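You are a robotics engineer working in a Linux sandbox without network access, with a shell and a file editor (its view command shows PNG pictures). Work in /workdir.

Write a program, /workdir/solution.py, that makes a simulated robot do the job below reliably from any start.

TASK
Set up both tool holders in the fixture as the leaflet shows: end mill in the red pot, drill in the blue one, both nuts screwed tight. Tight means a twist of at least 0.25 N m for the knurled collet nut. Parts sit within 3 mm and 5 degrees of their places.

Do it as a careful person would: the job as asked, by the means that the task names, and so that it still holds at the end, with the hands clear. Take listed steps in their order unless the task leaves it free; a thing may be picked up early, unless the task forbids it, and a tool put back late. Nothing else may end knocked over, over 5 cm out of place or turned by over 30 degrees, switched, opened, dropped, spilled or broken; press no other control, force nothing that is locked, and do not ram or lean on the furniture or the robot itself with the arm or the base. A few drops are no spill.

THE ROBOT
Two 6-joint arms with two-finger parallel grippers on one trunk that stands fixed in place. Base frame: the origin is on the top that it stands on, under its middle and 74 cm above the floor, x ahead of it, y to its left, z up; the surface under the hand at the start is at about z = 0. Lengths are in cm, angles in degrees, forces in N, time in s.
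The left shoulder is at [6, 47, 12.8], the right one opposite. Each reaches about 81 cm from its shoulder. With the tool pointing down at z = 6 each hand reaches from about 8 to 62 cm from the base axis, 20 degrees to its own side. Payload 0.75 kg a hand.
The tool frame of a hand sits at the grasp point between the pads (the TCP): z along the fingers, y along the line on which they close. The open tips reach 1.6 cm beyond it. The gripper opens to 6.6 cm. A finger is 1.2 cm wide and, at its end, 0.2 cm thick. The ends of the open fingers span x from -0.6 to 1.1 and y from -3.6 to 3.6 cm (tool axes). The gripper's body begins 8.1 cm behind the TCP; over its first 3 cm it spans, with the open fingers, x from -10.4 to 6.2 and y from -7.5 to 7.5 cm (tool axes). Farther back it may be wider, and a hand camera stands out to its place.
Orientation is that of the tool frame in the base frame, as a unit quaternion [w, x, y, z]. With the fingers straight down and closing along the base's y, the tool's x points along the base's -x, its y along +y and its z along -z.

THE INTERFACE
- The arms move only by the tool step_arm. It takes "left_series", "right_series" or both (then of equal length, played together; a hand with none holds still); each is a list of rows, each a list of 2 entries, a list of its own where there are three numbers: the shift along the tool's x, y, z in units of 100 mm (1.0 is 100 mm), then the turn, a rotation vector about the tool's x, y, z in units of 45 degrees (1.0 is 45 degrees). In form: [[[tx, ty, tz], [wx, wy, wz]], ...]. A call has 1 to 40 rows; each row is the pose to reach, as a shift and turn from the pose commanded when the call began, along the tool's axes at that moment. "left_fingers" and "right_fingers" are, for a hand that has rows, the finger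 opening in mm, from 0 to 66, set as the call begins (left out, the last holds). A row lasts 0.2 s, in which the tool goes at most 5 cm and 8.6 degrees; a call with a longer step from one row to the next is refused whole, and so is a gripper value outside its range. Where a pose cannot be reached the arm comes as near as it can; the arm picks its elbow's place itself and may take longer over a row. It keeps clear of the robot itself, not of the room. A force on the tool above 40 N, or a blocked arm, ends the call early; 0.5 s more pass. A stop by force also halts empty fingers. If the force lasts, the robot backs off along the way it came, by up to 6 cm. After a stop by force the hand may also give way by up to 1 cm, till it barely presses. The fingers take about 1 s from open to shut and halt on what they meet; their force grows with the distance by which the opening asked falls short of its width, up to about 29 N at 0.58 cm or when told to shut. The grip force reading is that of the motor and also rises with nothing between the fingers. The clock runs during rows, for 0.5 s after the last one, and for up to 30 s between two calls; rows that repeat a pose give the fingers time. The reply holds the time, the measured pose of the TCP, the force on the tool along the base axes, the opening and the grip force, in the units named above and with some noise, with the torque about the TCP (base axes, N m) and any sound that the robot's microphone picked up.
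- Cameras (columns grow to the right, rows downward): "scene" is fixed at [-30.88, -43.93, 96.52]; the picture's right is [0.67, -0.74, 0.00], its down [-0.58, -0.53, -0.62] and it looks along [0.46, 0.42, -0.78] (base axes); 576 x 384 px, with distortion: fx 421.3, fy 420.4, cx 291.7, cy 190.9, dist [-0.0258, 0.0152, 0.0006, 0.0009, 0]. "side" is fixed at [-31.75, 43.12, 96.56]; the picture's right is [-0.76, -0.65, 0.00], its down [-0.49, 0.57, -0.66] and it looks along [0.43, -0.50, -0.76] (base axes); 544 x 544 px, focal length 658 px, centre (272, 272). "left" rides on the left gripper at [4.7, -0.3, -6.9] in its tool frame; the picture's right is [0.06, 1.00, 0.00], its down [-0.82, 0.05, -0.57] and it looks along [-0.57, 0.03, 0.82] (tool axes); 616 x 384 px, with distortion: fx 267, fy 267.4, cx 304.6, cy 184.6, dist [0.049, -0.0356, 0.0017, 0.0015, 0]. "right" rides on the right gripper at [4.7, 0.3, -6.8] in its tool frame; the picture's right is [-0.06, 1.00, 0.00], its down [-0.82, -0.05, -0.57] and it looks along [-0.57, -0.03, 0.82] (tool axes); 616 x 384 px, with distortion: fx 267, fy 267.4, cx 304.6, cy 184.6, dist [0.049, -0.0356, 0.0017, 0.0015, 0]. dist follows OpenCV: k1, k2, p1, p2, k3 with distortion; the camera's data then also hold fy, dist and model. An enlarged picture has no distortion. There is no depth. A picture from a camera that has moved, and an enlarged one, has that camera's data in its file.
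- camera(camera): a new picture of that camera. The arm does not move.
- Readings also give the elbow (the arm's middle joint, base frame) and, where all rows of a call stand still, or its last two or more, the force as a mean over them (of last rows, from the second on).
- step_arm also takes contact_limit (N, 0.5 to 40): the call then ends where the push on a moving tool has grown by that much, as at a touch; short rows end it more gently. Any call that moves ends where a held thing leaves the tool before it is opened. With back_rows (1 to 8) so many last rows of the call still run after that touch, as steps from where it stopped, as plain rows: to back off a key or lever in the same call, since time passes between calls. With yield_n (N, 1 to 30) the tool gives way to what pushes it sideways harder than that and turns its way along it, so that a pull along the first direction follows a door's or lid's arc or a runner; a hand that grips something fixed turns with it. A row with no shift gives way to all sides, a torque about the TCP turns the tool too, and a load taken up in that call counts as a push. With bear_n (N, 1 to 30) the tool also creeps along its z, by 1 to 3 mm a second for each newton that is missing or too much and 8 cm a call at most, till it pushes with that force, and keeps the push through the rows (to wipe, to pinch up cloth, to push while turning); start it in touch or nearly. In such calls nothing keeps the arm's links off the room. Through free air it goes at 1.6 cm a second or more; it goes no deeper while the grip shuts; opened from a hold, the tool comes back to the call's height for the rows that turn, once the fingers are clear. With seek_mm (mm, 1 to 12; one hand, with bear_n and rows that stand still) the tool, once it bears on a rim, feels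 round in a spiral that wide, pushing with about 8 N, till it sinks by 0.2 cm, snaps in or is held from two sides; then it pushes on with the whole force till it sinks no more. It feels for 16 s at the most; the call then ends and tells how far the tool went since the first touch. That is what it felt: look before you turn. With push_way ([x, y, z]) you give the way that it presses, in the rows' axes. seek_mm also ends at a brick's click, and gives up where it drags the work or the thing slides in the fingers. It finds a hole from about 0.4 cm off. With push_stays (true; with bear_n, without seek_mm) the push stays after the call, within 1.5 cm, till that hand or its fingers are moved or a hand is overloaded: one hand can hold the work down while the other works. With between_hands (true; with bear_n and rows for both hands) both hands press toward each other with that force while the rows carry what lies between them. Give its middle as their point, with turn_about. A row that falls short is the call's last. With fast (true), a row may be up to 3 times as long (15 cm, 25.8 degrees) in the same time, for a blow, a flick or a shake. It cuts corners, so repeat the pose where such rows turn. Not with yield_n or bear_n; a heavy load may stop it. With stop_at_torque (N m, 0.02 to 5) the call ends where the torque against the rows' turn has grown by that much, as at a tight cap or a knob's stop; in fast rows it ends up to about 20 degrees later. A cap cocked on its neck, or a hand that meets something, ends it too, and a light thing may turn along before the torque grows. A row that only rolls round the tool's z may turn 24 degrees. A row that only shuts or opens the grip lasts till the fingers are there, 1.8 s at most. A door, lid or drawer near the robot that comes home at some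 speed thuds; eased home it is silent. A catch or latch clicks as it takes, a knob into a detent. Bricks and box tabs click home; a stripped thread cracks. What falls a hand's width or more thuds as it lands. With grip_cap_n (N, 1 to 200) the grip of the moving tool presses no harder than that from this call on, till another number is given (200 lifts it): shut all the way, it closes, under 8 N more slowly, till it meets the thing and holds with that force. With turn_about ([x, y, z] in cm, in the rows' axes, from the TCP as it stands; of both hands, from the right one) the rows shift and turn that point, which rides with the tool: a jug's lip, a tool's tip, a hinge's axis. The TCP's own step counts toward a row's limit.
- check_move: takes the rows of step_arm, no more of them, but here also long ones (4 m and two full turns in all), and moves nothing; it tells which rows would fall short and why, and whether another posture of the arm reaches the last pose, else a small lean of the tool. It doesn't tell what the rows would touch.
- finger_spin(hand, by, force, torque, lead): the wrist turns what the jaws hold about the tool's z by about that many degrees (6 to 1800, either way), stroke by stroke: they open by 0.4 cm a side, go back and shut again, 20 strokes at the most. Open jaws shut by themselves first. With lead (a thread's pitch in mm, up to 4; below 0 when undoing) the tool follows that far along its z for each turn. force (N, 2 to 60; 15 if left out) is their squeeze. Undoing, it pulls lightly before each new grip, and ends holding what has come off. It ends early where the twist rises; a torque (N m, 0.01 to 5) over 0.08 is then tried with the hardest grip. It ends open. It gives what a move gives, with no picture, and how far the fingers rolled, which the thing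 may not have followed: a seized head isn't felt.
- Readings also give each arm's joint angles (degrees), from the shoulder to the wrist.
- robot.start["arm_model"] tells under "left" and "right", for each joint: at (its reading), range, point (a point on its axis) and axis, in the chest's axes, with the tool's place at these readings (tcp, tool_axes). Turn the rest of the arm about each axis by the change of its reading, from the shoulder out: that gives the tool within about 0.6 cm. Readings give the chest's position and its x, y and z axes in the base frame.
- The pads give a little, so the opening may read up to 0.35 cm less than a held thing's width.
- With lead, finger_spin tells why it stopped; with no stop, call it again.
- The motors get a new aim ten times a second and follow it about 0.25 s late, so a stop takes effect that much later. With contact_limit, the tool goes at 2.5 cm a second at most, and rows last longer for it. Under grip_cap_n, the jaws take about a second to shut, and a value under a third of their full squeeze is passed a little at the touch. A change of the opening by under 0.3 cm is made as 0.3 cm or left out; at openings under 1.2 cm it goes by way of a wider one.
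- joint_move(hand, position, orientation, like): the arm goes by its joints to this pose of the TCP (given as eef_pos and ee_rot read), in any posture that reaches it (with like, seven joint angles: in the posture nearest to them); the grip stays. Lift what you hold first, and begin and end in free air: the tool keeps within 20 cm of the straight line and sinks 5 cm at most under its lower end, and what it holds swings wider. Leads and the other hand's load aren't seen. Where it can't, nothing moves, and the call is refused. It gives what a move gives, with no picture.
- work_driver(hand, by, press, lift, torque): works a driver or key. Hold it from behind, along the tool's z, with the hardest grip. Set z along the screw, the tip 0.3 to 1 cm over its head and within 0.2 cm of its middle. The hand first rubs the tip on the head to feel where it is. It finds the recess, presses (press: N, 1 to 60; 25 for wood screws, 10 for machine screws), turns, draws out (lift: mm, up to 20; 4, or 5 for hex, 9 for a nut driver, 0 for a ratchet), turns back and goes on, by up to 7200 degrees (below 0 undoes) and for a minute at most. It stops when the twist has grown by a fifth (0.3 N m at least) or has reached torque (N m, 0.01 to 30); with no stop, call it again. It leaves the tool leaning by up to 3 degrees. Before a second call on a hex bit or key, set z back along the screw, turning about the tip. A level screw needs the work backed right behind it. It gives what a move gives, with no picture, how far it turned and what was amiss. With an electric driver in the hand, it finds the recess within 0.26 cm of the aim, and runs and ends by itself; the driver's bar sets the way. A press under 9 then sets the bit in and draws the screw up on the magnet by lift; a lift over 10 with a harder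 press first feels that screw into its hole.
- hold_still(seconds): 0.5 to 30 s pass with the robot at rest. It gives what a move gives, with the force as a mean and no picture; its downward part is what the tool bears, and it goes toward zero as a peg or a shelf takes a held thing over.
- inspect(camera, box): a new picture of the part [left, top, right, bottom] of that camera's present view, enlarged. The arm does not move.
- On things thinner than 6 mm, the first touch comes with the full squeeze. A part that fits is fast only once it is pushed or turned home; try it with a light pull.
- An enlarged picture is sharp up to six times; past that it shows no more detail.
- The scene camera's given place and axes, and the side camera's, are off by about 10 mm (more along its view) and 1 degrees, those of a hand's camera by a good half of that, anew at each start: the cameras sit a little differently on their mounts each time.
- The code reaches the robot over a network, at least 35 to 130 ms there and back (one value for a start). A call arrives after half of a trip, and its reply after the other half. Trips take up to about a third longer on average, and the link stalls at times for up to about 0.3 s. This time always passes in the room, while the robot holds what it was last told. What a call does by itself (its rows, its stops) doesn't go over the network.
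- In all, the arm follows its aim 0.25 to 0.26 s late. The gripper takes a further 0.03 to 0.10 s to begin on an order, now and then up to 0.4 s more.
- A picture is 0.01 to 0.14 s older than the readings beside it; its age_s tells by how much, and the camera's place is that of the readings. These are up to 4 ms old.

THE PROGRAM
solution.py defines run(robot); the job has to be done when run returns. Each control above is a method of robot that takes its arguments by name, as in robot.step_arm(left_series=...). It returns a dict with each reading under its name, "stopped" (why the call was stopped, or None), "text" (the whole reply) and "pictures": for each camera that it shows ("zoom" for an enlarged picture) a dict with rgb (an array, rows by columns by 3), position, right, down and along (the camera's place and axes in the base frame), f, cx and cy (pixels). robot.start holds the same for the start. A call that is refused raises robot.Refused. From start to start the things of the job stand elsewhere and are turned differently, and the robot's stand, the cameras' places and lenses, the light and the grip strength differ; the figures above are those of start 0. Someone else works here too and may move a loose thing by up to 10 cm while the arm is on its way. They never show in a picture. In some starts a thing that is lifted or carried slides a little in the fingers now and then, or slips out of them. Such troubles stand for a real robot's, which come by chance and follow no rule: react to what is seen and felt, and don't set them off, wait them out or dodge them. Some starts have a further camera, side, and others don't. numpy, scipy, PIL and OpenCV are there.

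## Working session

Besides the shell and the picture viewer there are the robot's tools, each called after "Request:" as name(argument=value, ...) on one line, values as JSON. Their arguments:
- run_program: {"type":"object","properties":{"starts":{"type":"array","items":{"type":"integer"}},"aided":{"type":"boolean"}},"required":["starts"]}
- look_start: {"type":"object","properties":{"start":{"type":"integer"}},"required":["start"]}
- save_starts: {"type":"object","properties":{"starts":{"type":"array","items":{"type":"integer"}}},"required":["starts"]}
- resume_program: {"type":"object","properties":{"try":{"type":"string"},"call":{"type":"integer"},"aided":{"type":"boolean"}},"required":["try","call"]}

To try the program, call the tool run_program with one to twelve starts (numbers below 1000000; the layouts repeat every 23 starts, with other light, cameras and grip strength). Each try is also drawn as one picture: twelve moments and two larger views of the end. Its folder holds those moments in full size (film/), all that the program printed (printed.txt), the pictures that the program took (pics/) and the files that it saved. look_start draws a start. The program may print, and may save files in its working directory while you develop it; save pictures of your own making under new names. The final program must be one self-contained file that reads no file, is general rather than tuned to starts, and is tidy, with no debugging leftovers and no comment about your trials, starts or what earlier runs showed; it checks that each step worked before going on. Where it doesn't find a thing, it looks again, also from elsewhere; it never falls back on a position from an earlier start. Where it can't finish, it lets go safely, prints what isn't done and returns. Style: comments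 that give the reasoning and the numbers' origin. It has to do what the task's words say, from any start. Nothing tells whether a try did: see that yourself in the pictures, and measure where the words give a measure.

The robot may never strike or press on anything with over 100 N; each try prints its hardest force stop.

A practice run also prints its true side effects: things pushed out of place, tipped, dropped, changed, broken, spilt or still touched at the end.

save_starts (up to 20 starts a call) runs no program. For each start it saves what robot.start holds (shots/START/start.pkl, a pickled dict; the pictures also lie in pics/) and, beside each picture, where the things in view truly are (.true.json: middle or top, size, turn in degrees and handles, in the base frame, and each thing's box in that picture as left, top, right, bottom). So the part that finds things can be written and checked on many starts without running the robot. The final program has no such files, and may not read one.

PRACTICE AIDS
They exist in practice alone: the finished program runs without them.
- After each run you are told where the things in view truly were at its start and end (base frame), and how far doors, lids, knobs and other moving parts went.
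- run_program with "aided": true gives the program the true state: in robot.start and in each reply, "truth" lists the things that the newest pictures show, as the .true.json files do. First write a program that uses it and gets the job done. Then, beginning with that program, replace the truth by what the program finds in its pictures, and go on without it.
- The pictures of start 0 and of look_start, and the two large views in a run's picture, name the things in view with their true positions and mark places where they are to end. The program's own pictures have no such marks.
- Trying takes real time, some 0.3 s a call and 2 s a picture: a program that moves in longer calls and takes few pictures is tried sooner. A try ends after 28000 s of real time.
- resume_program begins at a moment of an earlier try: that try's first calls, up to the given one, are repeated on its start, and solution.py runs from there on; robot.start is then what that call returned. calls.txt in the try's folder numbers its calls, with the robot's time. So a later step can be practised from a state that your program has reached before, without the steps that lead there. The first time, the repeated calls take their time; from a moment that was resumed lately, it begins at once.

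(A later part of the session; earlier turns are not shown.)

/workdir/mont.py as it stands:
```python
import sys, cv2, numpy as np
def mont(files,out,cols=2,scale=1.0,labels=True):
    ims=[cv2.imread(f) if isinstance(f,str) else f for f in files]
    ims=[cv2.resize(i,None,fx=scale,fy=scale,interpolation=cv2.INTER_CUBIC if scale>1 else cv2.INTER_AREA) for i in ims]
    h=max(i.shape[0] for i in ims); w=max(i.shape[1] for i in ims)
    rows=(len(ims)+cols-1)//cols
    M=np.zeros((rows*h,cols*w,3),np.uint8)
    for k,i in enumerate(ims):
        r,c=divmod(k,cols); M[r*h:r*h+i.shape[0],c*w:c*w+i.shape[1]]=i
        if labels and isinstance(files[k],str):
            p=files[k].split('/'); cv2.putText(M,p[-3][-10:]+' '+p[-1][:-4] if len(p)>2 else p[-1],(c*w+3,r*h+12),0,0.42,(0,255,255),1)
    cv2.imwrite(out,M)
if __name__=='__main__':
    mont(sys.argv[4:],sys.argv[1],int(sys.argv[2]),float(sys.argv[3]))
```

```bash
cd /workdir && cat src/60_hands.py
```

```text
# ---------------------------------------------------------------------------------------------
# Taking parts up, carrying them and putting them down.
# ---------------------------------------------------------------------------------------------

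# A way to hold a part: the height on it, its width there, how far the fingertips go past that
# point, how much less it is liked than the best way, where across the pads it lies, and whether
# they close on its ends. The pads' middle is 0.35 cm beside the wrist's axis.
# A holder is held by its flange, at its centre of mass: elsewhere its weight turns it in the pads.
Hold = namedtuple('Hold', 'height width depth cost aside endwise', defaults=[0.35, False])
HOLDS, SPARE_HOLDS = {}, {}  # The spare ones only serve to move a part into the open.
for colour, shank in (('red', 1.2), ('blue', 0.8)):
    HOLDS[colour, 'holder'] = [Hold(8.2, 4.6, 1.0, 0), Hold(8.2, 4.6, 0.6, 1)]
    SPARE_HOLDS[colour, 'holder'] = [Hold(5.95, 2.95, 1.2, 3), Hold(6.1, 3.0, 0.7, 4), Hold(5.5, 2.8, 0.7, 5),
                                     Hold(10.3, 3.2, 0.8, 6), Hold(11.9, 3.2, 0.7, 9)]
    HOLDS[colour, 'collet'] = [Hold(2.75, 2.53, 0.5, 0)]
    SPARE_HOLDS[colour, 'collet'] = [Hold(1.0, 2.4, 0.5, 3), Hold(1.7, 3.4, 0.4, 6, endwise=True)]
    HOLDS[colour, 'cutter'] = [Hold(3.5, shank, 0.8, 0), Hold(3.5, shank, 0.1, 1)]
    SPARE_HOLDS[colour, 'cutter'] = [Hold(height, shank, 0.15, 4) for height in (1.0, 5.5, 7.2)]
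    HOLDS[colour, 'nut'] = [Hold(1.4, 4.12, 0.9, 0)]
    SPARE_HOLDS[colour, 'nut'] = [Hold(0.7, 4.12, 0.7, 3), Hold(1.2, 2.4, 0.2, 6, endwise=True)]
MASSES = {'holder': 0.45, 'collet': 0.05, 'cutter': 0.05, 'nut': 0.1}  # kg, from steel's density
HOVER = 7.0  # From this far off, the fingertips clear every part by 3 cm and the camera sees it.

# The way in, as heights of a part's foot over the table: clear of all that is in the pot, just
# over its own hole, well into that hole, and where it is let go; and how exactly it is lined up.
Way = namedtuple('Way', 'over near entered home tolerance')
WAYS_IN = {'holder': Way(11.2, 11.2, 7.0, 2.9, 0.25), 'collet': Way(16.2, 15.4, 13.4, 12.7, 0.1),
           'cutter': Way(17.8, 16.5, 14.7, 13.8, 0.07), 'nut': Way(21.0, 15.5, 14.5, 14.5, 0.05)}

Grasp = namedtuple('Grasp', 'arm hold grip opening')


def pad(hold):
    """The point in the tool's frame where the pads meet the part."""
    return np.array([hold.aside, 0, 1.6 - hold.depth])


def grip_for(hold, slant, turn=0.0):
    """A part's pose in the tool's frame. At slant 0 the fingers come from its top end, at 90
    degrees from the side; turn is about its own axis."""
    return (pose(pad(hold)) @ spin(Y, slant - np.pi) @ spin(X, hold.endwise * np.pi / 2)
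            @ spin(Z, turn) @ pose(-hold.height * Z))


class Hands(Bench):
    """grasp says how the part in the hand was taken, sits is its pose in the camera's frame and
    alike the pictures that this was read from. failures counts what has gone wrong with the
    present part, and misses how often since it was taken. done lists the parts that were seen
    to be in place, and tight the nuts that were felt to be so."""

    def __init__(self, robot):
        super().__init__(robot)
        self.grasp, self.sits, self.alike = None, None, []
        self.failures, self.misses, self.done, self.tight = 0, 0, [], []

    def over_pot(self, name, z):
        """The pose of a part on its pot's axis, with its lower end at the height z."""
        return self.things['fixture'].T @ pose((POT_X[name[0]], 0, z))

    # -- planning -----------------------------------------------------------------------------

    def posture(self, arm, name, hold, grip, spare):
        """Joints that hold a part upright over its pot, from which it can go straight down into
        it or up by spare, with their cost. The part may face any way. None and inf for none."""
        top, bottom = WAYS_IN[name[1]].over, WAYS_IN[name[1]].home
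        tools = self.over_pot(name, 0) @ spin(Z, np.arange(0, 360, 5) * DEG) @ inverse(grip)
        beyond, high, near, low = (arm.solve(pose(z * Z) @ tools) for z in (top + spare, top, bottom + 0.7, bottom))
        swing = np.abs(high - low).max(1)
        good = np.flatnonzero(np.isfinite(beyond + near).all(1) & (swing < 40 * DEG))
        if not len(good):
            return None, np.inf
        gaps = arm.clearance(near[good], self.obstacles(name), hold.width + 1.0)
        # Bent wrists and elbows are the more exact, and roll joints should not be near their ends.
        cost = (0.5 * np.abs(high[good][:, [3, 5]]).sum(1) + 2 * swing[good] - 2 * np.minimum(gaps, 1.5)
                - 2 * np.minimum(high[good][:, [2, 4]], 1).sum(1) + np.where(gaps < 0.5, np.inf, 7))
        return (high[good[cost.argmin()]], cost.min()) if np.isfinite(cost.min()) else (None, np.inf)

    def grasps(self, arm, name, T, holds, slants):
        """The clear ways to pinch a part at T, best first. slants gives each slant's cost."""
        part, others = Thing(KINDS[name].solid, T), self.obstacles(name)
        turn, slant = grid(np.arange(0, 360, 6) * DEG, list(slants)).T
        options = []
        for hold in holds:
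            grips = grip_for(hold, slant, turn)
            tools = T @ inverse(grips)
            # Steep fingers are safest, and those that close level lift nothing as they shut.
            cost = (hold.cost + np.tile(list(slants.values()), 60) + np.abs(arm.solve(tools)[:, 5]) / 3
                    + angle_between(tools[:, :3, 2], -Z) / (25 * DEG) + np.abs(tools[:, 2, 1]) * 4)
            for spare, extra in ((2.0, 0), (1.2, 0.6), (0.6, 1.5)):
                options += [(cost[k] + extra, min(hold.width + spare, WIDE_OPEN), hold, grips[k])
                            for k in np.flatnonzero((tools[:, 2, 2] < -0.5) & np.isfinite(cost))]
        options.sort(key=lambda option: option[0])
        for first in range(0, len(options), 600):
            batch, found = options[first:first + 600], []
            for opening, hold in {option[1:3] for option in batch}:
                costs, grips = map(np.array, zip(*[(o[0], o[3]) for o in batch if o[1:3] == (opening, hold)]))
                low, near, high = (arm.solve(T @ inverse(grips) @ pose(-back * Z)) for back in (0, 0.8, HOVER))
                room = arm.clearance(near, others, opening)
                clear = (room > 0.2) & (np.abs(high - low).max(1) < 40 * DEG)
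                for qs, things, gape, least in ((low, [], opening, min(0.12 * hold.width, 0.4)),
                                                (low, others, opening, 0.1), (high, others, opening, 1.2),
                                                (low, [part], hold.width + 0.3, 0.1)):
                    if clear.any():
                        clear[clear] = arm.clearance(qs[clear], things, gape) > least
                costs += 4 * np.maximum(1 - room, 0)
                found += [(costs[k], Grasp(arm, hold, grips[k], opening)) for k in np.flatnonzero(clear)]
            yield from (grasp for _, grasp in sorted(found, key=lambda item: item[0])[:20])

    def lift_path(self, grasp, name, T):
        """Joint waypoints that raise a part from T till it is 1.5 cm clear of everything, or None.
        Near the wall lamp or the ends of its reach, the arm may have to tilt the hand as it rises
        or draw it back; but what is deep in a hole has to come straight up."""
        arm, others, tool = grasp.arm, self.obstacles(name), T @ inverse(grasp.grip)
        point = place(tool, pad(grasp.hold))
        sideways = np.cross(Z, unit(point - arm.shoulder[:3, 3]))
        for tilt, way in ((0, Z), (15, Z), (-15, Z), (0, unit(Z - tool[:3, 2]))):
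            rises = np.outer(np.arange(16), way)
            skin = place(pose(rises) @ T, KINDS[name].solid.skin)
            gaps = np.min([thing.gap(skin.reshape(-1, 3)).reshape(len(rises), -1).min(1) for thing in others], 0)
            rises = rises[1:max(4, 1 + np.argmax(np.r_[gaps[:-1] > 1.5, True]))]
            turns = spin(sideways, tilt * DEG * np.linspace(0, 1, len(rises)))
            qs = arm.solve(pose(rises) @ about(point, turns) @ tool)
            if np.isfinite(qs).all() and np.abs(np.diff(qs, axis=0)).max() < 12 * DEG:
                clear = arm.clearance(qs, others, grasp.hold.width) > np.minimum(0.1 * rises[:, 2], 1)
                if clear.all() and (way is Z or gaps.min() > -0.4):
                    return qs
            if gaps[1] < -0.4:
                break
        return None

    def choose(self, name, direct):
        """The best grasp of the nearer arm that has one, or None.

        The part keeps its slant in the hand, so with direct the hand must be able to take on that
        slant at the pot."""
        # After a failure, chance has a say, so that the same grasp is not tried over and over.
        T, holds = self.things[name].T, [hold._replace(cost=hold.cost + self.failures * RNG.random())
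                                         for hold in HOLDS[name] + ([] if direct else SPARE_HOLDS[name])]
        for arm in sorted((self.left, self.right), key=lambda arm: -arm.sign * T[1, 3]):
            slants = {}
            for slant in np.arange(-70, 71, 10) * DEG if direct else np.arange(-170, 181, 10) * DEG:
                # Along a holder, a finger could sink into one of its slots.
                if name[1] != 'holder' or abs(wrap(slant, np.pi)) > 35 * DEG:
                    # A part that is taken from its lower end cannot be turned over in the same go.
                    cost = self.slant_cost(arm, name, slant) if direct else 8 * (abs(slant) > 145 * DEG)
                    slants[slant] = cost + self.failures * RNG.random()
            for grasp in self.grasps(arm, name, T, holds, slants):
                if self.lift_path(grasp, name, T) is not None:
                    return grasp
        return None

    def slant_cost(self, arm, name, slant):
        """How awkward a slant is at the pot. Near -33 degrees the camera sees a part end on."""
        hold = HOLDS[name][0]
        # The part may slide in the grip, so 1.5 cm of reach is kept in hand.
        cost = self.posture(arm, name, hold, grip_for(hold, slant), 1.5)[1] / 2 + abs(slant) / (25 * DEG)
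        return cost + 3 * max(0, 1 - abs(slant + 33 * DEG) / (30 * DEG)) + (slant > 0 and name[1] == 'holder')

    # -- taking up ----------------------------------------------------------------------------

    def confirm(self, view, name):
        """Sharpen a part's pose from a near view. False if it is no longer there."""
        thing, others = self.things[name], self.known(name)
        view.expect([TABLE] + others)
        upright = thing.T[2, 2] > 0.9999
        spread = np.diag([0.25, 0.25] + ([0.03, 0.002, 0.002, 0.2] if upright else [0.08, 0.03, 0.03, 0.04]))
        guess, score = polish(thing.solid, thing.T @ turns_of(thing.solid), [view], spread)
        fit = Fit(thing.solid, guess, [view], others, spread)
        there = fit.support > 0.4 and score > 0.2 and np.linalg.norm(fit.T[:3, 3] - thing.T[:3, 3]) < 1.0
        if there:
            thing.T = fit.T
        return there

    def take(self, grasp, name):
        """Go to just above a part, look once more, go down, shut the fingers and lift."""
        arm, hold, thing = self.use(grasp.arm), grasp.hold, self.things[name]
        self.grasp, before, tool = grasp, thing.T, thing.T @ inverse(grasp.grip)
        self.travel(arm, arm.solve(tool @ pose(-HOVER * Z)), opening=grasp.opening)
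        self.views.clear()
        if not self.confirm(self.look(arm), name):
            raise Stuck(f'the {describe(name)} is no longer where it was')
        self.views.clear()
        # The hand follows the part's axis, but not its turn about that axis, which does not matter.
        tool = pose(thing.T[:3, 3]) @ aligning(before[:3, 2], thing.T[:3, 2]) @ pose(-before[:3, 3]) @ tool
        near = tool @ pose(-(HOVER - 1) * Z)
        self.move(arm, np.vstack([arm.line(near), arm.line(tool @ pose(-0.2 * Z), near)]), 7, free=False)
        if arm.settle(pad(hold), place(tool, pad(hold)), 0.15) > 0.3:
            raise Stuck(f'the fingers did not get down to the {describe(name)}')
        self.grip(grasp, name)
        path = self.lift_path(self.grasp, name, arm.tool @ self.held[name])
        self.move(arm, self.lift_path(grasp, name, before) if path is None else path, 8, free=False)
        self.measure(arm, name)

    def grip(self, grasp, name):
        """Shut the fingers on the part between them."""
        arm, hold, thing = grasp.arm, grasp.hold, self.things[name]
        arm.fingers(0)
        # The pads give by up to 0.35 cm, and across its slots a flange is 0.3 cm narrower.
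        if not max(hold.width - 0.75, 0.3) < arm.opening < max(hold.width, 2 * thing.solid.high[1]) + 0.25:
            raise Stuck(f'the fingers missed the {describe(name)}')
        # The pads centre the part and square it to themselves.
        grip = inverse(arm.tool) @ thing.T
        square = unit(grip[:3, 2] * (Y if hold.endwise else X + Z))
        grip = about(pad(hold), aligning(grip[:3, 2], square)) @ grip
        grip[1, 3] -= place(grip, hold.height * Z)[1]
        self.held[name], self.grasp, self.alike, self.misses = grip, grasp._replace(grip=grip), [], 0
        arm.carry(MASSES[name[1]])

    # -- in the hand --------------------------------------------------------------------------

    def measure(self, arm, name):
        """See how the part sits in the fingers. One picture can mislead, as steel mirrors what is
        round it; so the first two that show the part alike are read together, and that reading
        stands till a picture shows that it has shifted."""
        if arm.opening < 0.5 * self.grasp.hold.width:
            self.let_go(arm)
            raise Stuck(f'the {describe(name)} slipped out of the fingers')
        view, thing = self.look(arm), self.things[name]
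        thing.T = view.tool @ self.held[name]
        view.expect([TABLE] + self.known(name))
        if not (self.alike and view.repeats(self.alike[-1], thing)):
            self.alike, self.grasp = [], self.grasp._replace(grip=self.held[name])
        if len(self.alike) < 2:
            self.alike.append(view)
            self.sits = inverse(view.T) @ self.pose_in_hand(name, [one.as_if(view) for one in self.alike])
        thing.T, self.held[name] = view.T @ self.sits, arm.mount @ self.sits
        return view

    def pose_in_hand(self, name, views):
        """A part can only slide and swing between the pads, and mostly does neither; so the
        farther a pose is from the one before, the better it has to fit."""
        solid, others, tool = KINDS[name].solid, self.known(name), views[-1].tool
        grip, hinge = self.grasp.grip, pad(self.grasp.hold)
        height = place(inverse(grip), hinge)[2]
        slides = np.linspace(-2.5, 2.5, 51)
        slides = slides[np.abs(height - slides - solid.middle[2]) < solid.middle[2] + 0.3]
        across, along, swing = grid(np.linspace(-0.4, 0.4, 5), np.r_[0, slides], np.arange(-90, 91, 3) * DEG).T
        shifts = pose(np.outer(along, Z) + np.outer(across, np.cross(grip[1, :3], Z)))
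        poses = tool @ about(hinge, spin(Y, swing)) @ grip @ shifts
        doubt = across ** 2 * (2.5 if name[1] == 'cutter' else 1) + 0.05 * np.abs(along) + 0.2 * np.abs(swing)
        scores, guesses = 2 * rate(solid, poses, views, 6) / len(views) - doubt, [(tool @ grip, -0.1)]
        for _ in range(4):
            k = scores.argmax()
            guesses.append((poses[k], doubt[k]))
            scores[(np.abs(swing - swing[k]) < 4 * DEG) & (np.abs(along - along[k]) < 0.15)] = -np.inf
        play = np.array([0.1, 0.03, 0.1, 0.005, 1.5 * DEG, 0.005])
        fits = [Fit(solid, T, views, others, freedom(solid, T, tool @ pose(hinge), play), (4, 3, 2, 2))
                for T, _ in guesses]
        return likeliest(solid, fits, views, [doubt for _, doubt in guesses]).T

    def let_go(self, arm):
        """Open a little first, so that a round part comes to rest between the fingers."""
        self.held.clear()
        self.views.clear()
        arm.fingers(arm.opening + 0.35)
        arm.fingers(min(self.grasp.hold.width + 1.0, WIDE_OPEN))
        arm.carry(0.0)

    def line_up(self, arm, name, z, tolerance, aside=(0, 0, 0)):
        """By sight, bring the held part upright over its pot, its foot no lower than z."""
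        for _ in range(4):
            # Part and fingers may hide the fixture; one look from aside then has to do. A holder,
            # with 1 cm of play, does not need even that.
            if not self.measure(arm, name).anchored and name[1] != 'holder' and not self.misses:
                raise Unanchored('the fixture is not to be seen where it was')
            T = self.things[name].T
            foot = self.over_pot(name, max(z, T[2, 3]))[:3, 3] + aside
            if np.linalg.norm(T[:3, 3] - foot) < 0.5 and angle_between(T[:3, 2], Z) < 1.5 * DEG:
                break
            path = arm.line(pose(foot) @ aligning(T[:3, 2], Z) @ pose(-T[:3, 3]) @ arm.tool)
            if np.isfinite(path).all():
                self.move(arm, path, 5, free=False)
        if arm.settle(self.held[name][:3, 3], foot, tolerance, 0.05) > 2 * tolerance + 0.05:
            raise Stuck(f'the {describe(name)} cannot be lined up')

    def lower(self, arm, by, speed=5):
        """Go straight down (up, for less than 0). Returns how far short of that the hand stops."""
        goal = pose(-by * Z) @ arm.tool
        self.move(arm, arm.line(goal), speed, free=False)
        return arm.tool[2, 3] - goal[2, 3]

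    def withdraw(self, arm):
        """Back off along the fingers, or more steeply if that keeps the arm farther from things."""
        options = []
        for rise in (0, 0.5, 1.5, 10):
            path = arm.line(pose(HOVER * unit(rise * Z - arm.tool[:3, 2])) @ arm.tool)
            reached = np.isfinite(path[:, 0])
            if reached.any():
                crowding = (np.maximum(1.5 - arm.gaps(path[reached], self.known()), 0) ** 2).mean(1).sum()
                options.append((crowding + 0.1 * len(options) - reached.mean(), path[reached]))
        if options:
            self.move(arm, min(options, key=lambda option: option[0])[1], 10, free=False)

    def put_down(self, arm, name):
        """Set the held part on a free piece of table, if possible where it is easily taken up again.

        A collet or a nut stands there if it is in line with the hand; all else is laid down."""
        solid, grip, others = KINDS[name].solid, self.held[name], self.obstacles()
        slant = np.pi / 2 if self.grasp.hold.endwise else np.arctan2(-grip[0, 2], -grip[2, 2])
        # Tilted by over 40 degrees, the hand's body would touch the table.
        squat = name[1] in ('collet', 'nut')
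        if squat and not 42 * DEG < abs(slant) < 145 * DEG:
            level, regrip = spin(Y, np.pi - wrap(slant, np.pi)) @ grip, grip
        else:
            # A long part lets the hand stay steeper, as it swings flat when its end touches down.
            tilt = (40 if squat else 25) * DEG
            swung = np.copysign(np.clip(abs(slant), np.pi / 2 - tilt, np.pi / 2 + tilt), slant)
            grip = about(pad(self.grasp.hold), spin(Y, swung - slant)) @ grip
            level = spin(Y, np.pi - swung + np.copysign(np.pi / 2, swung)) @ grip
            regrip = grip_for(HOLDS[name][-1], -60 * DEG, -heading(level[2, :3]))
        level[:3, 3] -= place(level, solid.middle)
        level[2, 3] += sunk(solid, level)
        spots = some(TABLE_TOP[(np.abs(TABLE_TOP - (20, 20 * arm.sign)) < (24, 22)).all(1)], 2500)
        poses = pose(np.insert(spots, 2, 0, axis=1), np.outer(RNG.uniform(0, 2 * np.pi, len(spots)), Z)) @ level
        axis = place(poses, np.outer(np.linspace(0, solid.high[2], 5), Z)).reshape(-1, 3)
        room = np.min([thing.gap(axis).reshape(len(poses), -1).min(1) for thing in others], 0) - solid.high[1]
        for grips in ([grip, regrip], [grip]):
            tools = poses[:, None] @ inverse(np.array(grips))
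            # Raised by 3 cm or more, the hand should have that much room all round.
            qs = arm.solve(np.stack([pose(HOVER * Z) @ tools, tools @ pose(-HOVER * Z), pose(3 * Z) @ tools, tools], 1))
            cost = effort(arm.q, qs[:, 0, 0]) - np.minimum(room, 6)
            for k in np.argsort(cost):
                if room[k] > 2 and np.isfinite(qs[k]).all() and (
                        arm.clearance(qs[k, :3].reshape(-1, 6), others, WIDE_OPEN) > 2.5).all():
                    self.travel(arm, qs[k, 0, 0], 15)
                    self.measure(arm, name)
                    return self.set_down(arm, name, poses[k])
        raise Stuck(f'there is no room to put the {describe(name)} down')

    def set_down(self, arm, name, T):
        """Lower the held part till it lies as in T. If it has swung in the fingers, the end that
        touches the table first stays there while the hand goes on along an arc."""
        thing, point = self.things[name], place(arm.tool, pad(self.grasp.hold))
        skin = place(thing.T, thing.solid.skin)
        lowest = skin[skin[:, 2].argmin()]
        lever, height = point - lowest, place(T, self.grasp.hold.height * Z)[2]
        # Aiming 0.4 cm too low sets it down with some 4 N; dropped, it would roll away.
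        heights = np.linspace(max(lever[2], height), height - 0.4, 6)
        run = np.sqrt(np.maximum(lever @ lever - heights ** 2, 0)) - np.linalg.norm(lever[:2])
        shifts = np.outer(np.maximum(run, 0), unit(lever * (1, 1, 0))) + np.outer(heights - point[2], Z)
        self.move(arm, np.vstack([arm.line(pose(shifts[0]) @ arm.tool), arm.solve(pose(shifts) @ arm.tool)]), 6, free=False)
        thing.T = pose(shifts[-1] * (1, 1, 0)) @ T
        self.let_go(arm)
        self.withdraw(arm)

    def fetch(self, name):
        """Take a part so that it can be put in its place. If need be, it is first moved into the
        open, or the loose parts round it are moved away."""
        for _ in range(6):
            grasp = self.choose(name, True)
            if grasp is not None:
                return self.take(grasp, name)
            apart = {other: np.linalg.norm(thing.middle - self.things[name].middle)
                     for other, thing in self.things.items() if other in HOLDS and other not in self.done}
            for other in sorted(apart, key=apart.get):
                grasp = self.choose(other, False) if apart[other] < 11 else None
                if grasp is not None:
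                    break
            else:
                break
            self.take(grasp, other)
            self.put_down(grasp.arm, other)
            self.find(other)
        raise Stuck(f'the fingers cannot get at the {describe(name)}')
```

```bash
cd /workdir && cat src/70_job.py
```

```text
# ---------------------------------------------------------------------------------------------
# The job.
# ---------------------------------------------------------------------------------------------

# Heights of a part's lower end over the table when it is in place, and the highest at which it
# counts as put in: a holder may still rest on the keys, a nut on the start of its thread.
SEATS = {'holder': (1.9, 3.1), 'collet': (12.6, 12.95), 'cutter': (11.4, 12.0), 'nut': (13.8, 15.1)}
BY_NOSE = Hold(11.9, 3.2, 1.2, 0)
BY_KNURL = Hold(1.0, 4.12, 0.9, 0, aside=0.0)  # To be spun, a nut has to be on the wrist's axis.
# N m. 0.25 is asked for; the readings include 0.08 of the wrist's friction and scatter by 0.04.
ENOUGH, AMPLE = 0.37, 0.48


class Job(Hands):
    """Each step is checked before the next is begun, and done again where it has failed."""

    # -- checking -----------------------------------------------------------------------------

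    def height(self, name):
        return self.things[name].T[2, 3]

    def off_axis(self, name):
        return np.linalg.norm((self.things[name].middle - self.over_pot(name, 0)[:3, 3])[:2])

    def stands(self, name, highest):
        """Whether a part, as last seen, is upright on its pot's axis and no higher than that."""
        upright = angle_between(self.things[name].T[:3, 2], Z) < 9 * DEG
        return upright and self.off_axis(name) < 0.7 and self.height(name) < highest

    def inspect(self, name):
        """Look at a part's pot from two sides. True if the part is in it."""
        solid, (lowest, highest) = KINDS[name].solid, SEATS[name[1]]
        thing = self.things[name] = Thing(solid, self.over_pot(name, min(self.height(name), highest)))
        if solid is HOLDER:
            views = self.look_down_on(name)
        else:
            views = [self.look_over(self.use(self.right), name, (), 30 * DEG)]
            views.append(self.look_over(self.right, name, views, 30 * DEG))
        others = self.known(name)
        for view in views:
            view.place()
            view.expect([TABLE] + others)
        poses = np.array([self.over_pot(name, z) for z in np.arange(lowest - 0.3, highest + 2.5, 0.1)])
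        spread = np.diag([0.15, 0.15, 0.1, 0.03, 0.03, 0.06])
        guess, score = polish(solid, poses[np.argsort(-rate(solid, poses, views, 5))[:4]], views, spread)
        # A holder's slots have few edges, so each turn is given a fit of its own.
        fits = [Fit(solid, T, views, others, spread, (4, 2, 2)) for T in guess @ turns_of(solid)]
        fit = max(fits, key=lambda fit: fit.count * (fit.support - 0.35))
        thing.T = fit.T
        # A holder is much of a colour with the pot behind it, so its edges decide. The other parts
        # rate 0.55 or more in two views and agree in colour; an empty place rates under 0.3.
        if solid is HOLDER:
            return fit.support > 0.5 and self.stands(name, highest)
        share = agreement(solid, np.array([fit.T] * len(views)), views, KINDS[name].mark)
        return score > 0.4 and share > -0.2 and self.stands(name, highest)

    def look_down_on(self, name):
        """Two pictures from above a pot, a quarter turn apart: one of them shows a holder's slot."""
        views, tools = [], self.turning_plan(name, BY_NOSE, np.arange(0, 360, 15) * DEG, 90 * DEG)[1]
        for tool in tools[[0, -1]]:
            self.travel(self.right, self.right.solve(tool @ pose(-HOVER * Z)), opening=WIDE_OPEN)
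            views.append(self.look(self.right))
        return views

    # -- putting parts in ---------------------------------------------------------------------

    def lower_to(self, name, z, speed, most=0.9):
        """Lower the held part till its foot is at z. Returns how far short of that it stops.

        Slack in the joints accounts for up to 0.6 cm. What lands on a rim stops shorter still,
        and the soft arm then presses with some 10 N a centimetre."""
        arm = self.grasp.arm
        short = self.lower(arm, (arm.tool @ self.held[name])[2, 3] - z, speed)
        if short > most:
            raise Stuck(f'the {describe(name)} did not go in')
        return short

    def insert(self, name):
        """Carry the held part over its pot, line it up, feel and see that it enters, and let go."""
        arm, way = self.grasp.arm, WAYS_IN[name[1]]
        q = self.posture(arm, name, self.grasp.hold, self.held[name], 0.3)[0]
        if q is None:
            self.put_down(arm, name)
            raise Stuck(f'the {describe(name)} cannot be held over its pot like that')
        self.travel(arm, q, 15)
        self.line_up(arm, name, way.over, 0.25)
        if way.near < way.over:
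            self.lower_to(name, way.near, 3)
            # A cutter has about a millimetre of play. After misses, the aim goes out on a spiral.
            aside = rotate(spin(Z, 2.4 * self.misses), 0.09 * np.sqrt(self.misses) * X)
            self.line_up(arm, name, way.near, way.tolerance, aside)
        self.lower_to(name, way.entered, 2)
        if way.home < way.entered:
            self.lower_to(name, way.home, 3, 1.4)
        self.measure(arm, name)
        if not self.stands(name, way.home + 1.6):
            raise Stuck(f'the {describe(name)} has not gone in straight')
        self.let_go(arm)
        self.withdraw(arm)

    # -- turning ------------------------------------------------------------------------------

    def turning_plan(self, name, hold, ends, sweep):
        """Poses of the right hand, from above on a part in its pot, along a clockwise sweep that
        ends at the best of these angles to the keys; and before them the room that the arm has."""
        arm, plans = self.use(self.right), []
        others = [thing for key, thing in self.things.items() if key[0] != name[0]] + ROOM
        for end in ends:
            turns = spin(Z, end + np.linspace(sweep, 0, 14))
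            tools = self.over_pot(name, self.height(name)) @ turns @ inverse(grip_for(hold, 0))
            qs = arm.solve(np.concatenate([[tools[0] @ pose(-HOVER * Z)], tools]))
            if np.isfinite(qs).all() and np.abs(np.diff(qs, axis=0)).max() < 40 * DEG:
                room = arm.clearance(qs, others, hold.width + 1.4).min()
                plans.append((np.abs(qs[:, 5]).max() - 3 * min(room, 1.5), room, tools))
        if not plans:
            raise Stuck(f'the right hand cannot turn the {describe(name)}')
        return min(plans, key=lambda plan: plan[0])[1:]

    def reach_round(self, name, hold, tool):
        """Bring the right hand's open fingers down round a part in its pot."""
        arm, fixture = self.right, self.things['fixture'].T
        self.grasp = Grasp(arm, hold, grip_for(hold, 0), hold.width + 1.4)
        self.travel(arm, arm.solve(tool @ pose(-HOVER * Z)), opening=self.grasp.opening)
        if not self.look(arm).anchored:
            raise Unanchored('the fixture is not to be seen where it was')
        if np.abs(self.things['fixture'].T - fixture).max() > 0.1:
            raise Stuck('the fixture has moved')
        self.move(arm, arm.line(tool), 5, free=False)
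        if arm.settle(pad(hold), place(tool, pad(hold)), 0.08) > 0.3:
            raise Stuck(f'the fingers did not get down to the {describe(name)}')

    def seat_holder(self, name):
        """Lift a holder off the keys, turn its slots over them and set it down.

        The slots have 1 mm of play, the taper on the keys 2.5 mm: merely twisted, a holder catches
        on one key and wedges. So the pads close across the slots and centre it."""
        arm, thing = self.right, self.things[name]
        off = wrap(heading((inverse(self.over_pot(name, 0)) @ thing.T)[:3, 0]), np.pi)
        tools = self.turning_plan(name, BY_NOSE, (0, np.pi), off)[1]
        self.reach_round(name, BY_NOSE, tools[0])
        self.grip(self.grasp, name)
        self.move(arm, arm.solve(pose(0.7 * Z) @ np.concatenate([tools[:1], tools])), 5, free=False)
        view = self.look(arm)
        hinge = view.tool @ pose(pad(BY_NOSE))
        spread = freedom(HOLDER, thing.T, hinge, np.array([0.15, 0.03, 0.15, 0.01, 3 * DEG, 3 * DEG]))
        T = Fit(HOLDER, thing.T, [view], self.known(name), spread).T
        self.held[name] = inverse(view.tool) @ T
        arm.nudge(np.eye(6)[5] * wrap(heading((inverse(self.over_pot(name, 0)) @ T)[:3, 0]), np.pi))
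        self.lower_to(name, 3.1, 2)
        slots = 7.3  # Their lower end, over the holder's foot.
        arm.settle(place(self.held[name], slots * Z), self.over_pot(name, 3.1 + slots)[:3, 3], 0.04, 0.05)
        # If it lands on the keys after all, small twists to and fro find the slots.
        if self.lower_to(name, SEATS['holder'][0] - 0.1, 2, np.inf) > 0.5:
            for turn in (5, -10, 13, -16, 8):
                arm.roll(turn * DEG, 2 * DEG)
                if (arm.tool @ self.held[name])[2, 3] < 2.2:
                    break
        thing.T = arm.tool @ self.held[name]
        self.let_go(arm)
        self.withdraw(arm)

    def tighten(self, name):
        """Screw a nut down, stroke by stroke. Its thread is 7 mm long, with a pitch of 1.5 mm.

        A stop on torque acts 0.3 s late and the fixture is loose, so the strokes are slow."""
        arm = self.right
        for sweep in np.array([234, 180, 130, 80]) * DEG:
            room, tools = self.turning_plan(name, BY_KNURL, np.arange(0, 360, 15) * DEG, sweep)
            if room > 0.8:
                break
        self.reach_round(name, BY_KNURL, tools[0])
        start, snug = arm.q[5], False
        for _ in range(int(8 * 2 * np.pi / sweep)):
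            arm.fingers(0, 200 if snug else 14)
            if not -0.4 < arm.opening - BY_KNURL.width < 0.25:
                raise Stuck(f'the fingers missed the {describe(name)}')
            if snug and self.twist_home(arm):
                self.tight.append(name)
                break
            if not snug:
                arm.roll(sweep, 6.5 * DEG, stop_at_torque=0.15)
            snug = not snug and bool(arm.reply['stopped'])
            arm.roll(start - arm.q[5], wait=3, opening=self.grasp.opening)
            if arm.settle(pad(BY_KNURL), place(tools[0], pad(BY_KNURL)), 0.12) > 0.4:
                raise Stuck(f'the hand has strayed from the {describe(name)}')
        arm.fingers(self.grasp.opening)
        self.withdraw(arm)
        if name not in self.tight:
            raise Stuck(f'the {describe(name)} does not get tight')

    def twist_home(self, arm):
        """Turn on a degree at a time, till the twist is ample. True if it was at least enough.

        The pads slide on the knurl's ridges and bite between them, so it may take 45 degrees."""
        twists, best = [0, 0], 0
        while len(twists) < 47 and best < AMPLE:
            twists.append(arm.roll(1 * DEG))
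            best = max(best, np.mean(twists[-3:]))
        return best > ENOUGH

    # -- keeping on ---------------------------------------------------------------------------

    def get_clear(self):
        """Lift what is held away from all else, and see how it sits; or take empty fingers away."""
        arm = self.active
        for name in list(self.held):
            arm.fingers(0)
            T = self.things[name].T = arm.tool @ self.held[name]
            skin = place(T, KINDS[name].solid.skin)
            if min(thing.gap(skin).min() for thing in self.known(name) + [TABLE]) < 1.2:
                path = self.lift_path(self.grasp._replace(grip=self.held[name]), name, T)
                if arm.opening > 0.5 * self.grasp.hold.width and path is not None:
                    self.move(arm, path, 5, free=False)
            self.measure(arm, name)
        if self.grasp and not self.held and arm.clearance(arm.q[None], self.known())[0] < 1.5:
            arm.fingers(max(self.grasp.opening, arm.opening))
            self.withdraw(arm)

    def recover(self, name, trouble):
        """After a step has failed, get clear and look again at whatever is in doubt."""
        self.get_clear()
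        if isinstance(trouble, Unanchored):
            views = []
            while len(views) < 3 and not any(view.anchored for view in views):
                views.append(self.look_at_fixture(self.active, views))
        for held in list(self.held):
            if held != name or self.misses >= (10 if name[1] == 'cutter' else 4):
                self.put_down(self.active, held)
        if not self.held and (name not in self.things or self.off_axis(name) > 4):
            self.find(name)

    def advance(self, name):
        """Take the next step with a part."""
        if name not in self.things:
            return self.find(name)
        if name in self.held:
            return self.insert(name)
        if self.off_axis(name) < 4:
            if not (self.inspect(name) or self.inspect(name)):
                self.find(name)
            elif name[1] == 'holder' and self.height(name) > 2.2:
                return self.seat_holder(name)
            elif name[1] == 'nut' and name not in self.tight:
                return self.tighten(name)
            else:
                return self.done.append(name)
        return self.fetch(name)

    def install(self, name):
        """Keep on with a part till it is seen to be in place, or seems beyond saving."""
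        self.failures, trouble = 0, None
        for _ in range(24):
            try:
                if trouble:
                    self.recover(name, trouble)
                self.advance(name)
                trouble = None
            except Stuck as error:
                print(error)
                trouble, self.failures, self.misses = error, self.failures + (not self.held), self.misses + 1
            if name in self.done or isinstance(trouble, Lost) or self.failures > 6:
                break
        self.free_hand()

    def free_hand(self):
        """Put down what is still held."""
        for _ in range(3):
            with suppress(Stuck):
                self.get_clear()
                for name in list(self.held):
                    self.put_down(self.active, name)
                return

    def survey(self):
        """Calibrate both arms, and find everything before anything is touched."""
        for arm in (self.right, self.left):
            self.get_bearings(self.use(arm))
        parts = [(colour, part) for part in ('collet', 'cutter', 'nut') for colour in POT_X]
        for name in ['leaflet', 'stand', ('red', 'holder'), ('blue', 'holder'), 'board'] + parts:
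            with suppress(Stuck):
                self.find(name)

    def assemble(self):
        """The leaflet's steps in their order. The left arm reaches the farther pot first, while
        the nearer one is still empty. The holders are alike, so the handier one goes first."""
        colours = sorted(POT_X, key=lambda colour: -np.linalg.norm(
            (self.over_pot((colour,), 0) - self.left.shoulder)[:3, 3]))
        first, second = ((colour, 'holder') for colour in colours)
        if first in self.things and second in self.things and self.choose(first, True) is None:
            self.things[first], self.things[second] = self.things[second], self.things[first]
        # What fails at first is tried once more, when the bench is emptier.
        for _ in range(2):
            ready = colours
            for part in SEATS:
                for colour in ready:
                    if not self.held and (colour, part) not in self.done:
                        self.install((colour, part))
                ready = [colour for colour in ready if (colour, part) in self.done]


def run(robot):
    job = Job(robot)
    try:
        job.survey()
        job.assemble()
    except (Stuck, robot.Refused) as trouble:
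        print(trouble)
    with suppress(robot.Refused):
        job.free_hand()
        for arm in (job.right, job.left):
            with suppress(Stuck):
                job.park(arm)
    missing = [describe(name) for name in product(POT_X, SEATS) if name not in job.done]
    print('Not done: ' + ', '.join(missing) if missing else 'Both tool holders are set up.')
```

```bash
cd /workdir && ls runs | tail -14; cat dev/x_chaos.py; cat dev/x_dev.py; cat dev/lg.sh; cat build.py; ls runs/030_start35
```

```text
028_start5
028_start8
029_start12
029_start13
029_start14
029_start15
029_start16
029_start17
030_start18
030_start19
030_start35
030_start37
030_start38
030_start39
_STATE.update(limit=2600, roll_truth=False, dropped={})
_send = Arm.send
def _chaos_send(s, aims, opening=None, **o):
    b = _STATE['bench']
    if b.held and _STATE.get('drop_in') is not None and opening is None and len(aims) > 3:
        k = _STATE['drop_in']
        if k < len(aims) - 1:
            _STATE['drop_in'] = None; n = list(b.held)[0]; _STATE['dropped'][n] = _STATE['dropped'].get(n, 0) + 1
            if k: _send(s, aims[:k], **o)
            log('CHAOS drop', n, 'tcp', s.tool[:3, 3])
            _send(s, aims[k:k + 3], min(s.opening + 1.0, 6.6), **o)
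            s.fingers(0); s.lose_aim(); s.reply['stopped'] = 'chaos'; return False
        _STATE['drop_in'] -= len(aims)
    return _send(s, aims, opening, **o)
Arm.send = _chaos_send
_take = Hands.take
def _chaos_take(s, g, n):
    rng = _STATE.setdefault('rng', np.random.default_rng(int(abs(s.left.q.sum()) * 1e6)))
    _STATE['drop_in'] = int(rng.integers(5, 48)) if rng.random() < 0.75 / (1 + 2 * _STATE['dropped'].get(n, 0)) else None
    return _take(s, g, n)
Hands.take = _chaos_take
_seat = Job.seat_holder
def _chaos_seat(s, n):
    _STATE['drop_in'] = None; return _seat(s, n)
Job.seat_holder = _chaos_seat
def _no_tighten(s, n): s.tight.append(n)
Job.tighten = _no_tighten
_STATE.update(limit=1700, roll_truth=False)
#!/bin/bash
# lg.sh RUN [pattern-to-drop]
grep -v -E "${2:-  go |\] look |\] spot }" /workdir/runs/$1/log.txt | sed -E 's/ c +[0-9]+\]/]/; s/  +/ /g; s/\[ /[/g; s/\(.red., .(\w+).\)/R\1/; s/\(.blue., .(\w+).\)/B\1/' | cut -c1-${3:-170}
import sys,glob
src='\n\n'.join(open(f).read().rstrip('\n')+'\n' for f in sorted(glob.glob('/workdir/src/*.py')))
open('/workdir/dev/sol.py','w').write(src)
extra=sys.argv[1:] 
if extra==['lib']: sys.exit()
if extra!=['final']:
    for f in ['dev/hooks.py','dev/hooks2.py']+extra: src+='\n\n'+open('/workdir/'+f).read()
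open('/workdir/solution.py','w').write(src)
print(len(src.splitlines()),'lines')
calls.txt
cp_blue_collet.pkl
cp_blue_cutter.pkl
cp_blue_holder.pkl
cp_blue_nut.pkl
cp_red_holder.pkl
film
film.png
log.txt
pics
printed.txt
rec.pkl
solution.py
```

```bash
cd /workdir && cat dev/hooks.py dev/util.py | head -220
```

```text
# ===== dev hooks (not in the final program) =====
import pickle as _pk, time as _tm, traceback as _tb
np.set_printoptions(precision=2, suppress=True, linewidth=200)
_LOG = open('log.txt', 'w')
_STATE = dict(t=0.0, n=0, views=[], calls=[], truth={}, bench=None, npic=0)
import builtins; _print = builtins.print
def log(*a):
    _print(f"[{_STATE['n']:3d} {_STATE['t']:6.1f} c{_tm.process_time():5.0f}]", *a, file=_LOG, flush=True)
class _Spy:
    def __init__(s, r):
        s.r = r; s.start = r.start; s.Refused = r.Refused; s.note(r.start)
    def note(s, r):
        _STATE['t'] = r.get('time', _STATE['t'])
        _STATE['last_truth'] = r.get('truth')
    def __getattr__(s, name):
        def call(**kw):
            r = getattr(s.r, name)(**kw); _STATE['n'] += 1; s.note(r)
            _STATE['calls'].append((name, kw, {k: v for k, v in r.items() if k != 'pictures'}))
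            extra = [l for l in r['text'].split('\n') if any(w in l for w in ('leant', 'out of reach', 'sound', 'heard', 'thud', 'click', 'crack'))]
            if r.get('stopped') or extra: log('!!', name, r.get('stopped'), extra)
            if _STATE['t'] > _STATE.get('limit', 1500): raise TimeoutError('dev limit')
            return r
        return call
_vinit = View.__init__
def _view_init(s, picture, arm):
    _vinit(s, picture, arm); s.anchored = False
    s.rec = dict(n=_STATE['n'], side=arm.side, q=arm.q, opening=arm.opening, load=arm.load, meta={k: v for k, v in picture.items() if k != 'rgb'},
                 png=cv2.imencode('.jpg', picture['rgb'], [1, 98, cv2.IMWRITE_JPEG_SAMPLING_FACTOR, cv2.IMWRITE_JPEG_SAMPLING_FACTOR_444])[1], truth=_STATE.get('last_truth'))
    _STATE['views'].append(s.rec)
View.__init__ = _view_init
_vplace = View.place
def _snap(b):
    return {k: t.T.copy() for k, t in b.things.items()}
_look = Bench.look
def _bench_look(s, arm, *a, **k):
    v = _look(s, arm, *a, **k)
    v.rec.update(terms=arm.terms.copy(), seat=arm.seat, mount=arm.mount, things=_snap(s), anchored=v.anchored, table=arm.table_colour)
    log('look', len(_STATE['views']) - 1, arm.side, 'tcp', v.tool[:3, 3], 'q', (arm.q / DEG).round(), 'anch', v.anchored, _STATE.get('fit'))
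    return v
Bench.look = _bench_look
_finit = Fit.__init__
def _fit_init(s, solid, guess, *a, **k):
    _finit(s, solid, guess, *a, **k)
    _STATE['fit'] = (round(float(s.support), 2), s.count, round(float(np.linalg.norm(place(s.T, solid.middle) - place(guess, solid.middle))), 2))
Fit.__init__ = _fit_init
_binit = Bench.__init__
def _bench_init(s, robot):
    _STATE['bench'] = s; _binit(s, robot)
Bench.__init__ = _bench_init
def _save():
    b = _STATE['bench']
    _pk.dump(dict(views=_STATE['views'], calls=_STATE['calls'], things=_snap(b), arms={a.side: dict(terms=a.terms, seat=a.seat, mount=a.mount, table=a.table_colour, sightings=a.sightings) for a in (b.left, b.right)}), open('rec.pkl', 'wb'))
def wrap_run(f):
    def run(robot):
        try: f(_Spy(robot))
        except Exception:
            log(_tb.format_exc()); _print(_tb.format_exc()[-120:])
        finally: _save()
    return run
_spot = Bench.spot
def _bench_spot(s, name, *a):
    _STATE['fit'] = None; T, sure = _spot(s, name, *a)
    log('spot', name, sure, None if T is None else (place(T, KINDS[name].solid.middle), round(angle_between(T[:3, 2], Z) / DEG)), _STATE.get('fit'))
    return T, sure
Bench.spot = _bench_spot
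if 'run' in globals(): run = wrap_run(run)
import sys,time,pickle,glob,json,os; sys.path[:0]=['/workdir/dev','/workdir']
import sol; from sol import *
from mont import mont
np.set_printoptions(precision=2,suppress=True,linewidth=190)
def pic(path):
    j=json.load(open(path[:-4]+'.json')); j['rgb']=cv2.imread(path)[...,::-1]; return j
def draw(v,items,scale=1.5,others=None,text=''):
    im=cv2.resize((255*(v.rgb[...,::-1]/255.)**0.7).astype(np.uint8),None,fx=scale,fy=scale,interpolation=cv2.INTER_CUBIC)
    for k,(solid,T) in enumerate(items):
        rows=solid.outline(place(inverse(T),v.eye)); W=place(T,rows[:,:3]); L=place(inverse(v.T),W); ok=v.shows(L)
        for s2,T2 in items:
            if T2 is not T: ok[ok]=~Thing(s2,T2).hides(v.eye,W[ok])
        for u in (v.project(L[ok])+.5)*scale-.5: cv2.circle(im,tuple((u*16).round().astype(int).tolist()),12,[(0,255,255),(255,0,255),(255,255,0),(0,128,255)][k%4],-1,cv2.LINE_AA,4)
    cv2.putText(im,text,(4,16),0,.55,(255,255,255),1,cv2.LINE_AA)
    return im
class Stub:
    def __init__(s,start): s.start=start
    def camera(s,camera): return dict(pictures={camera:s.next})
def start_of(run):
    return pickle.load(open('/workdir/shots/%d/start.pkl'%int(run.split('start')[1]),'rb'))
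def load(run):
    """views of a dev run, with the calibration that the run ended with"""
    R=pickle.load(open(f'/workdir/runs/{run}/rec.pkl','rb')); V=[]; b=None
    for r in R['views']:
        p=dict(r['meta']); p['rgb']=cv2.imdecode(r['png'],1); r['pic']=p
    st=dict([c[2] for c in R['calls'] if 'left_joint angles' in c[2]][0]); st['pictures']={r['side']:r['pic'] for r in R['views'][:2]}
    b=Bench(Stub(st))
    for a in (b.left,b.right):
        A=R['arms'][a.side]; a.terms,a.seat,a.mount,a.table_colour,a.sightings=A['terms'],A['seat'],A['mount'],A['table'],A['sightings']
    return b,R
def view(b,r,then=False):
    a=getattr(b,r['side']); a.q,a.opening,a.load=r['q'],r['opening'],r['load']
    if then and 'terms' in r: a.terms,a.mount,a.seat=r['terms'],r['mount'],r['seat']
    v=View(r['pic'],a); v.rec=r; return v
def state(run,k,cls=None,back=14):
    """the bench as it was just after view k"""
    b,R=load(run); h=(cls or Hands)(b.left.robot); h.left,h.right=b.left,b.right
    for r in R['views'][2:k+1]:
        a=getattr(h,r['side'])
        if 'terms' in r: a.terms,a.mount,a.seat=r['terms'],r['mount'],r['seat']
        a.q,a.opening,a.load=r['q'],r['opening'],r['load']
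    r=R['views'][k]
    h.things={n:Thing(FIXTURE if n=='fixture' else KINDS[n].solid,T) for n,T in r['things'].items()}
    h.views=[view(h,x) for x in R['views'][max(2,k+1-back):k+1]]
    for a in (h.left,h.right): a.first_view.place()
    return h,R
def show(run,ks,names=None,scale=1.0,cols=2,crop=None,nxt=0):
    """views ks of a run, with the things as known just after (nxt=1: as known at the next look)"""
    b,R=load(run); ims=[]
    for k in ks:
        r=R['views'][k]; v=view(b,r,True); Ts=r.get('after',r['things'])
        items=[(FIXTURE if n=='fixture' else KINDS[n].solid,T) for n,T in Ts.items() if names is None and not isinstance(n,str) or names and (n in names or n[1] in names)]
        im=draw(v,items,scale,text=f'{run} {k}')
        if crop: im=im[int(crop[1]*scale):int(crop[3]*scale),int(crop[0]*scale):int(crop[2]*scale)]
        ims.append(im)
    ims+=[ims[0]*0]*(-len(ims)%cols)
    return np.vstack([np.hstack(ims[i:i+cols]) for i in range(0,len(ims),cols)])
```

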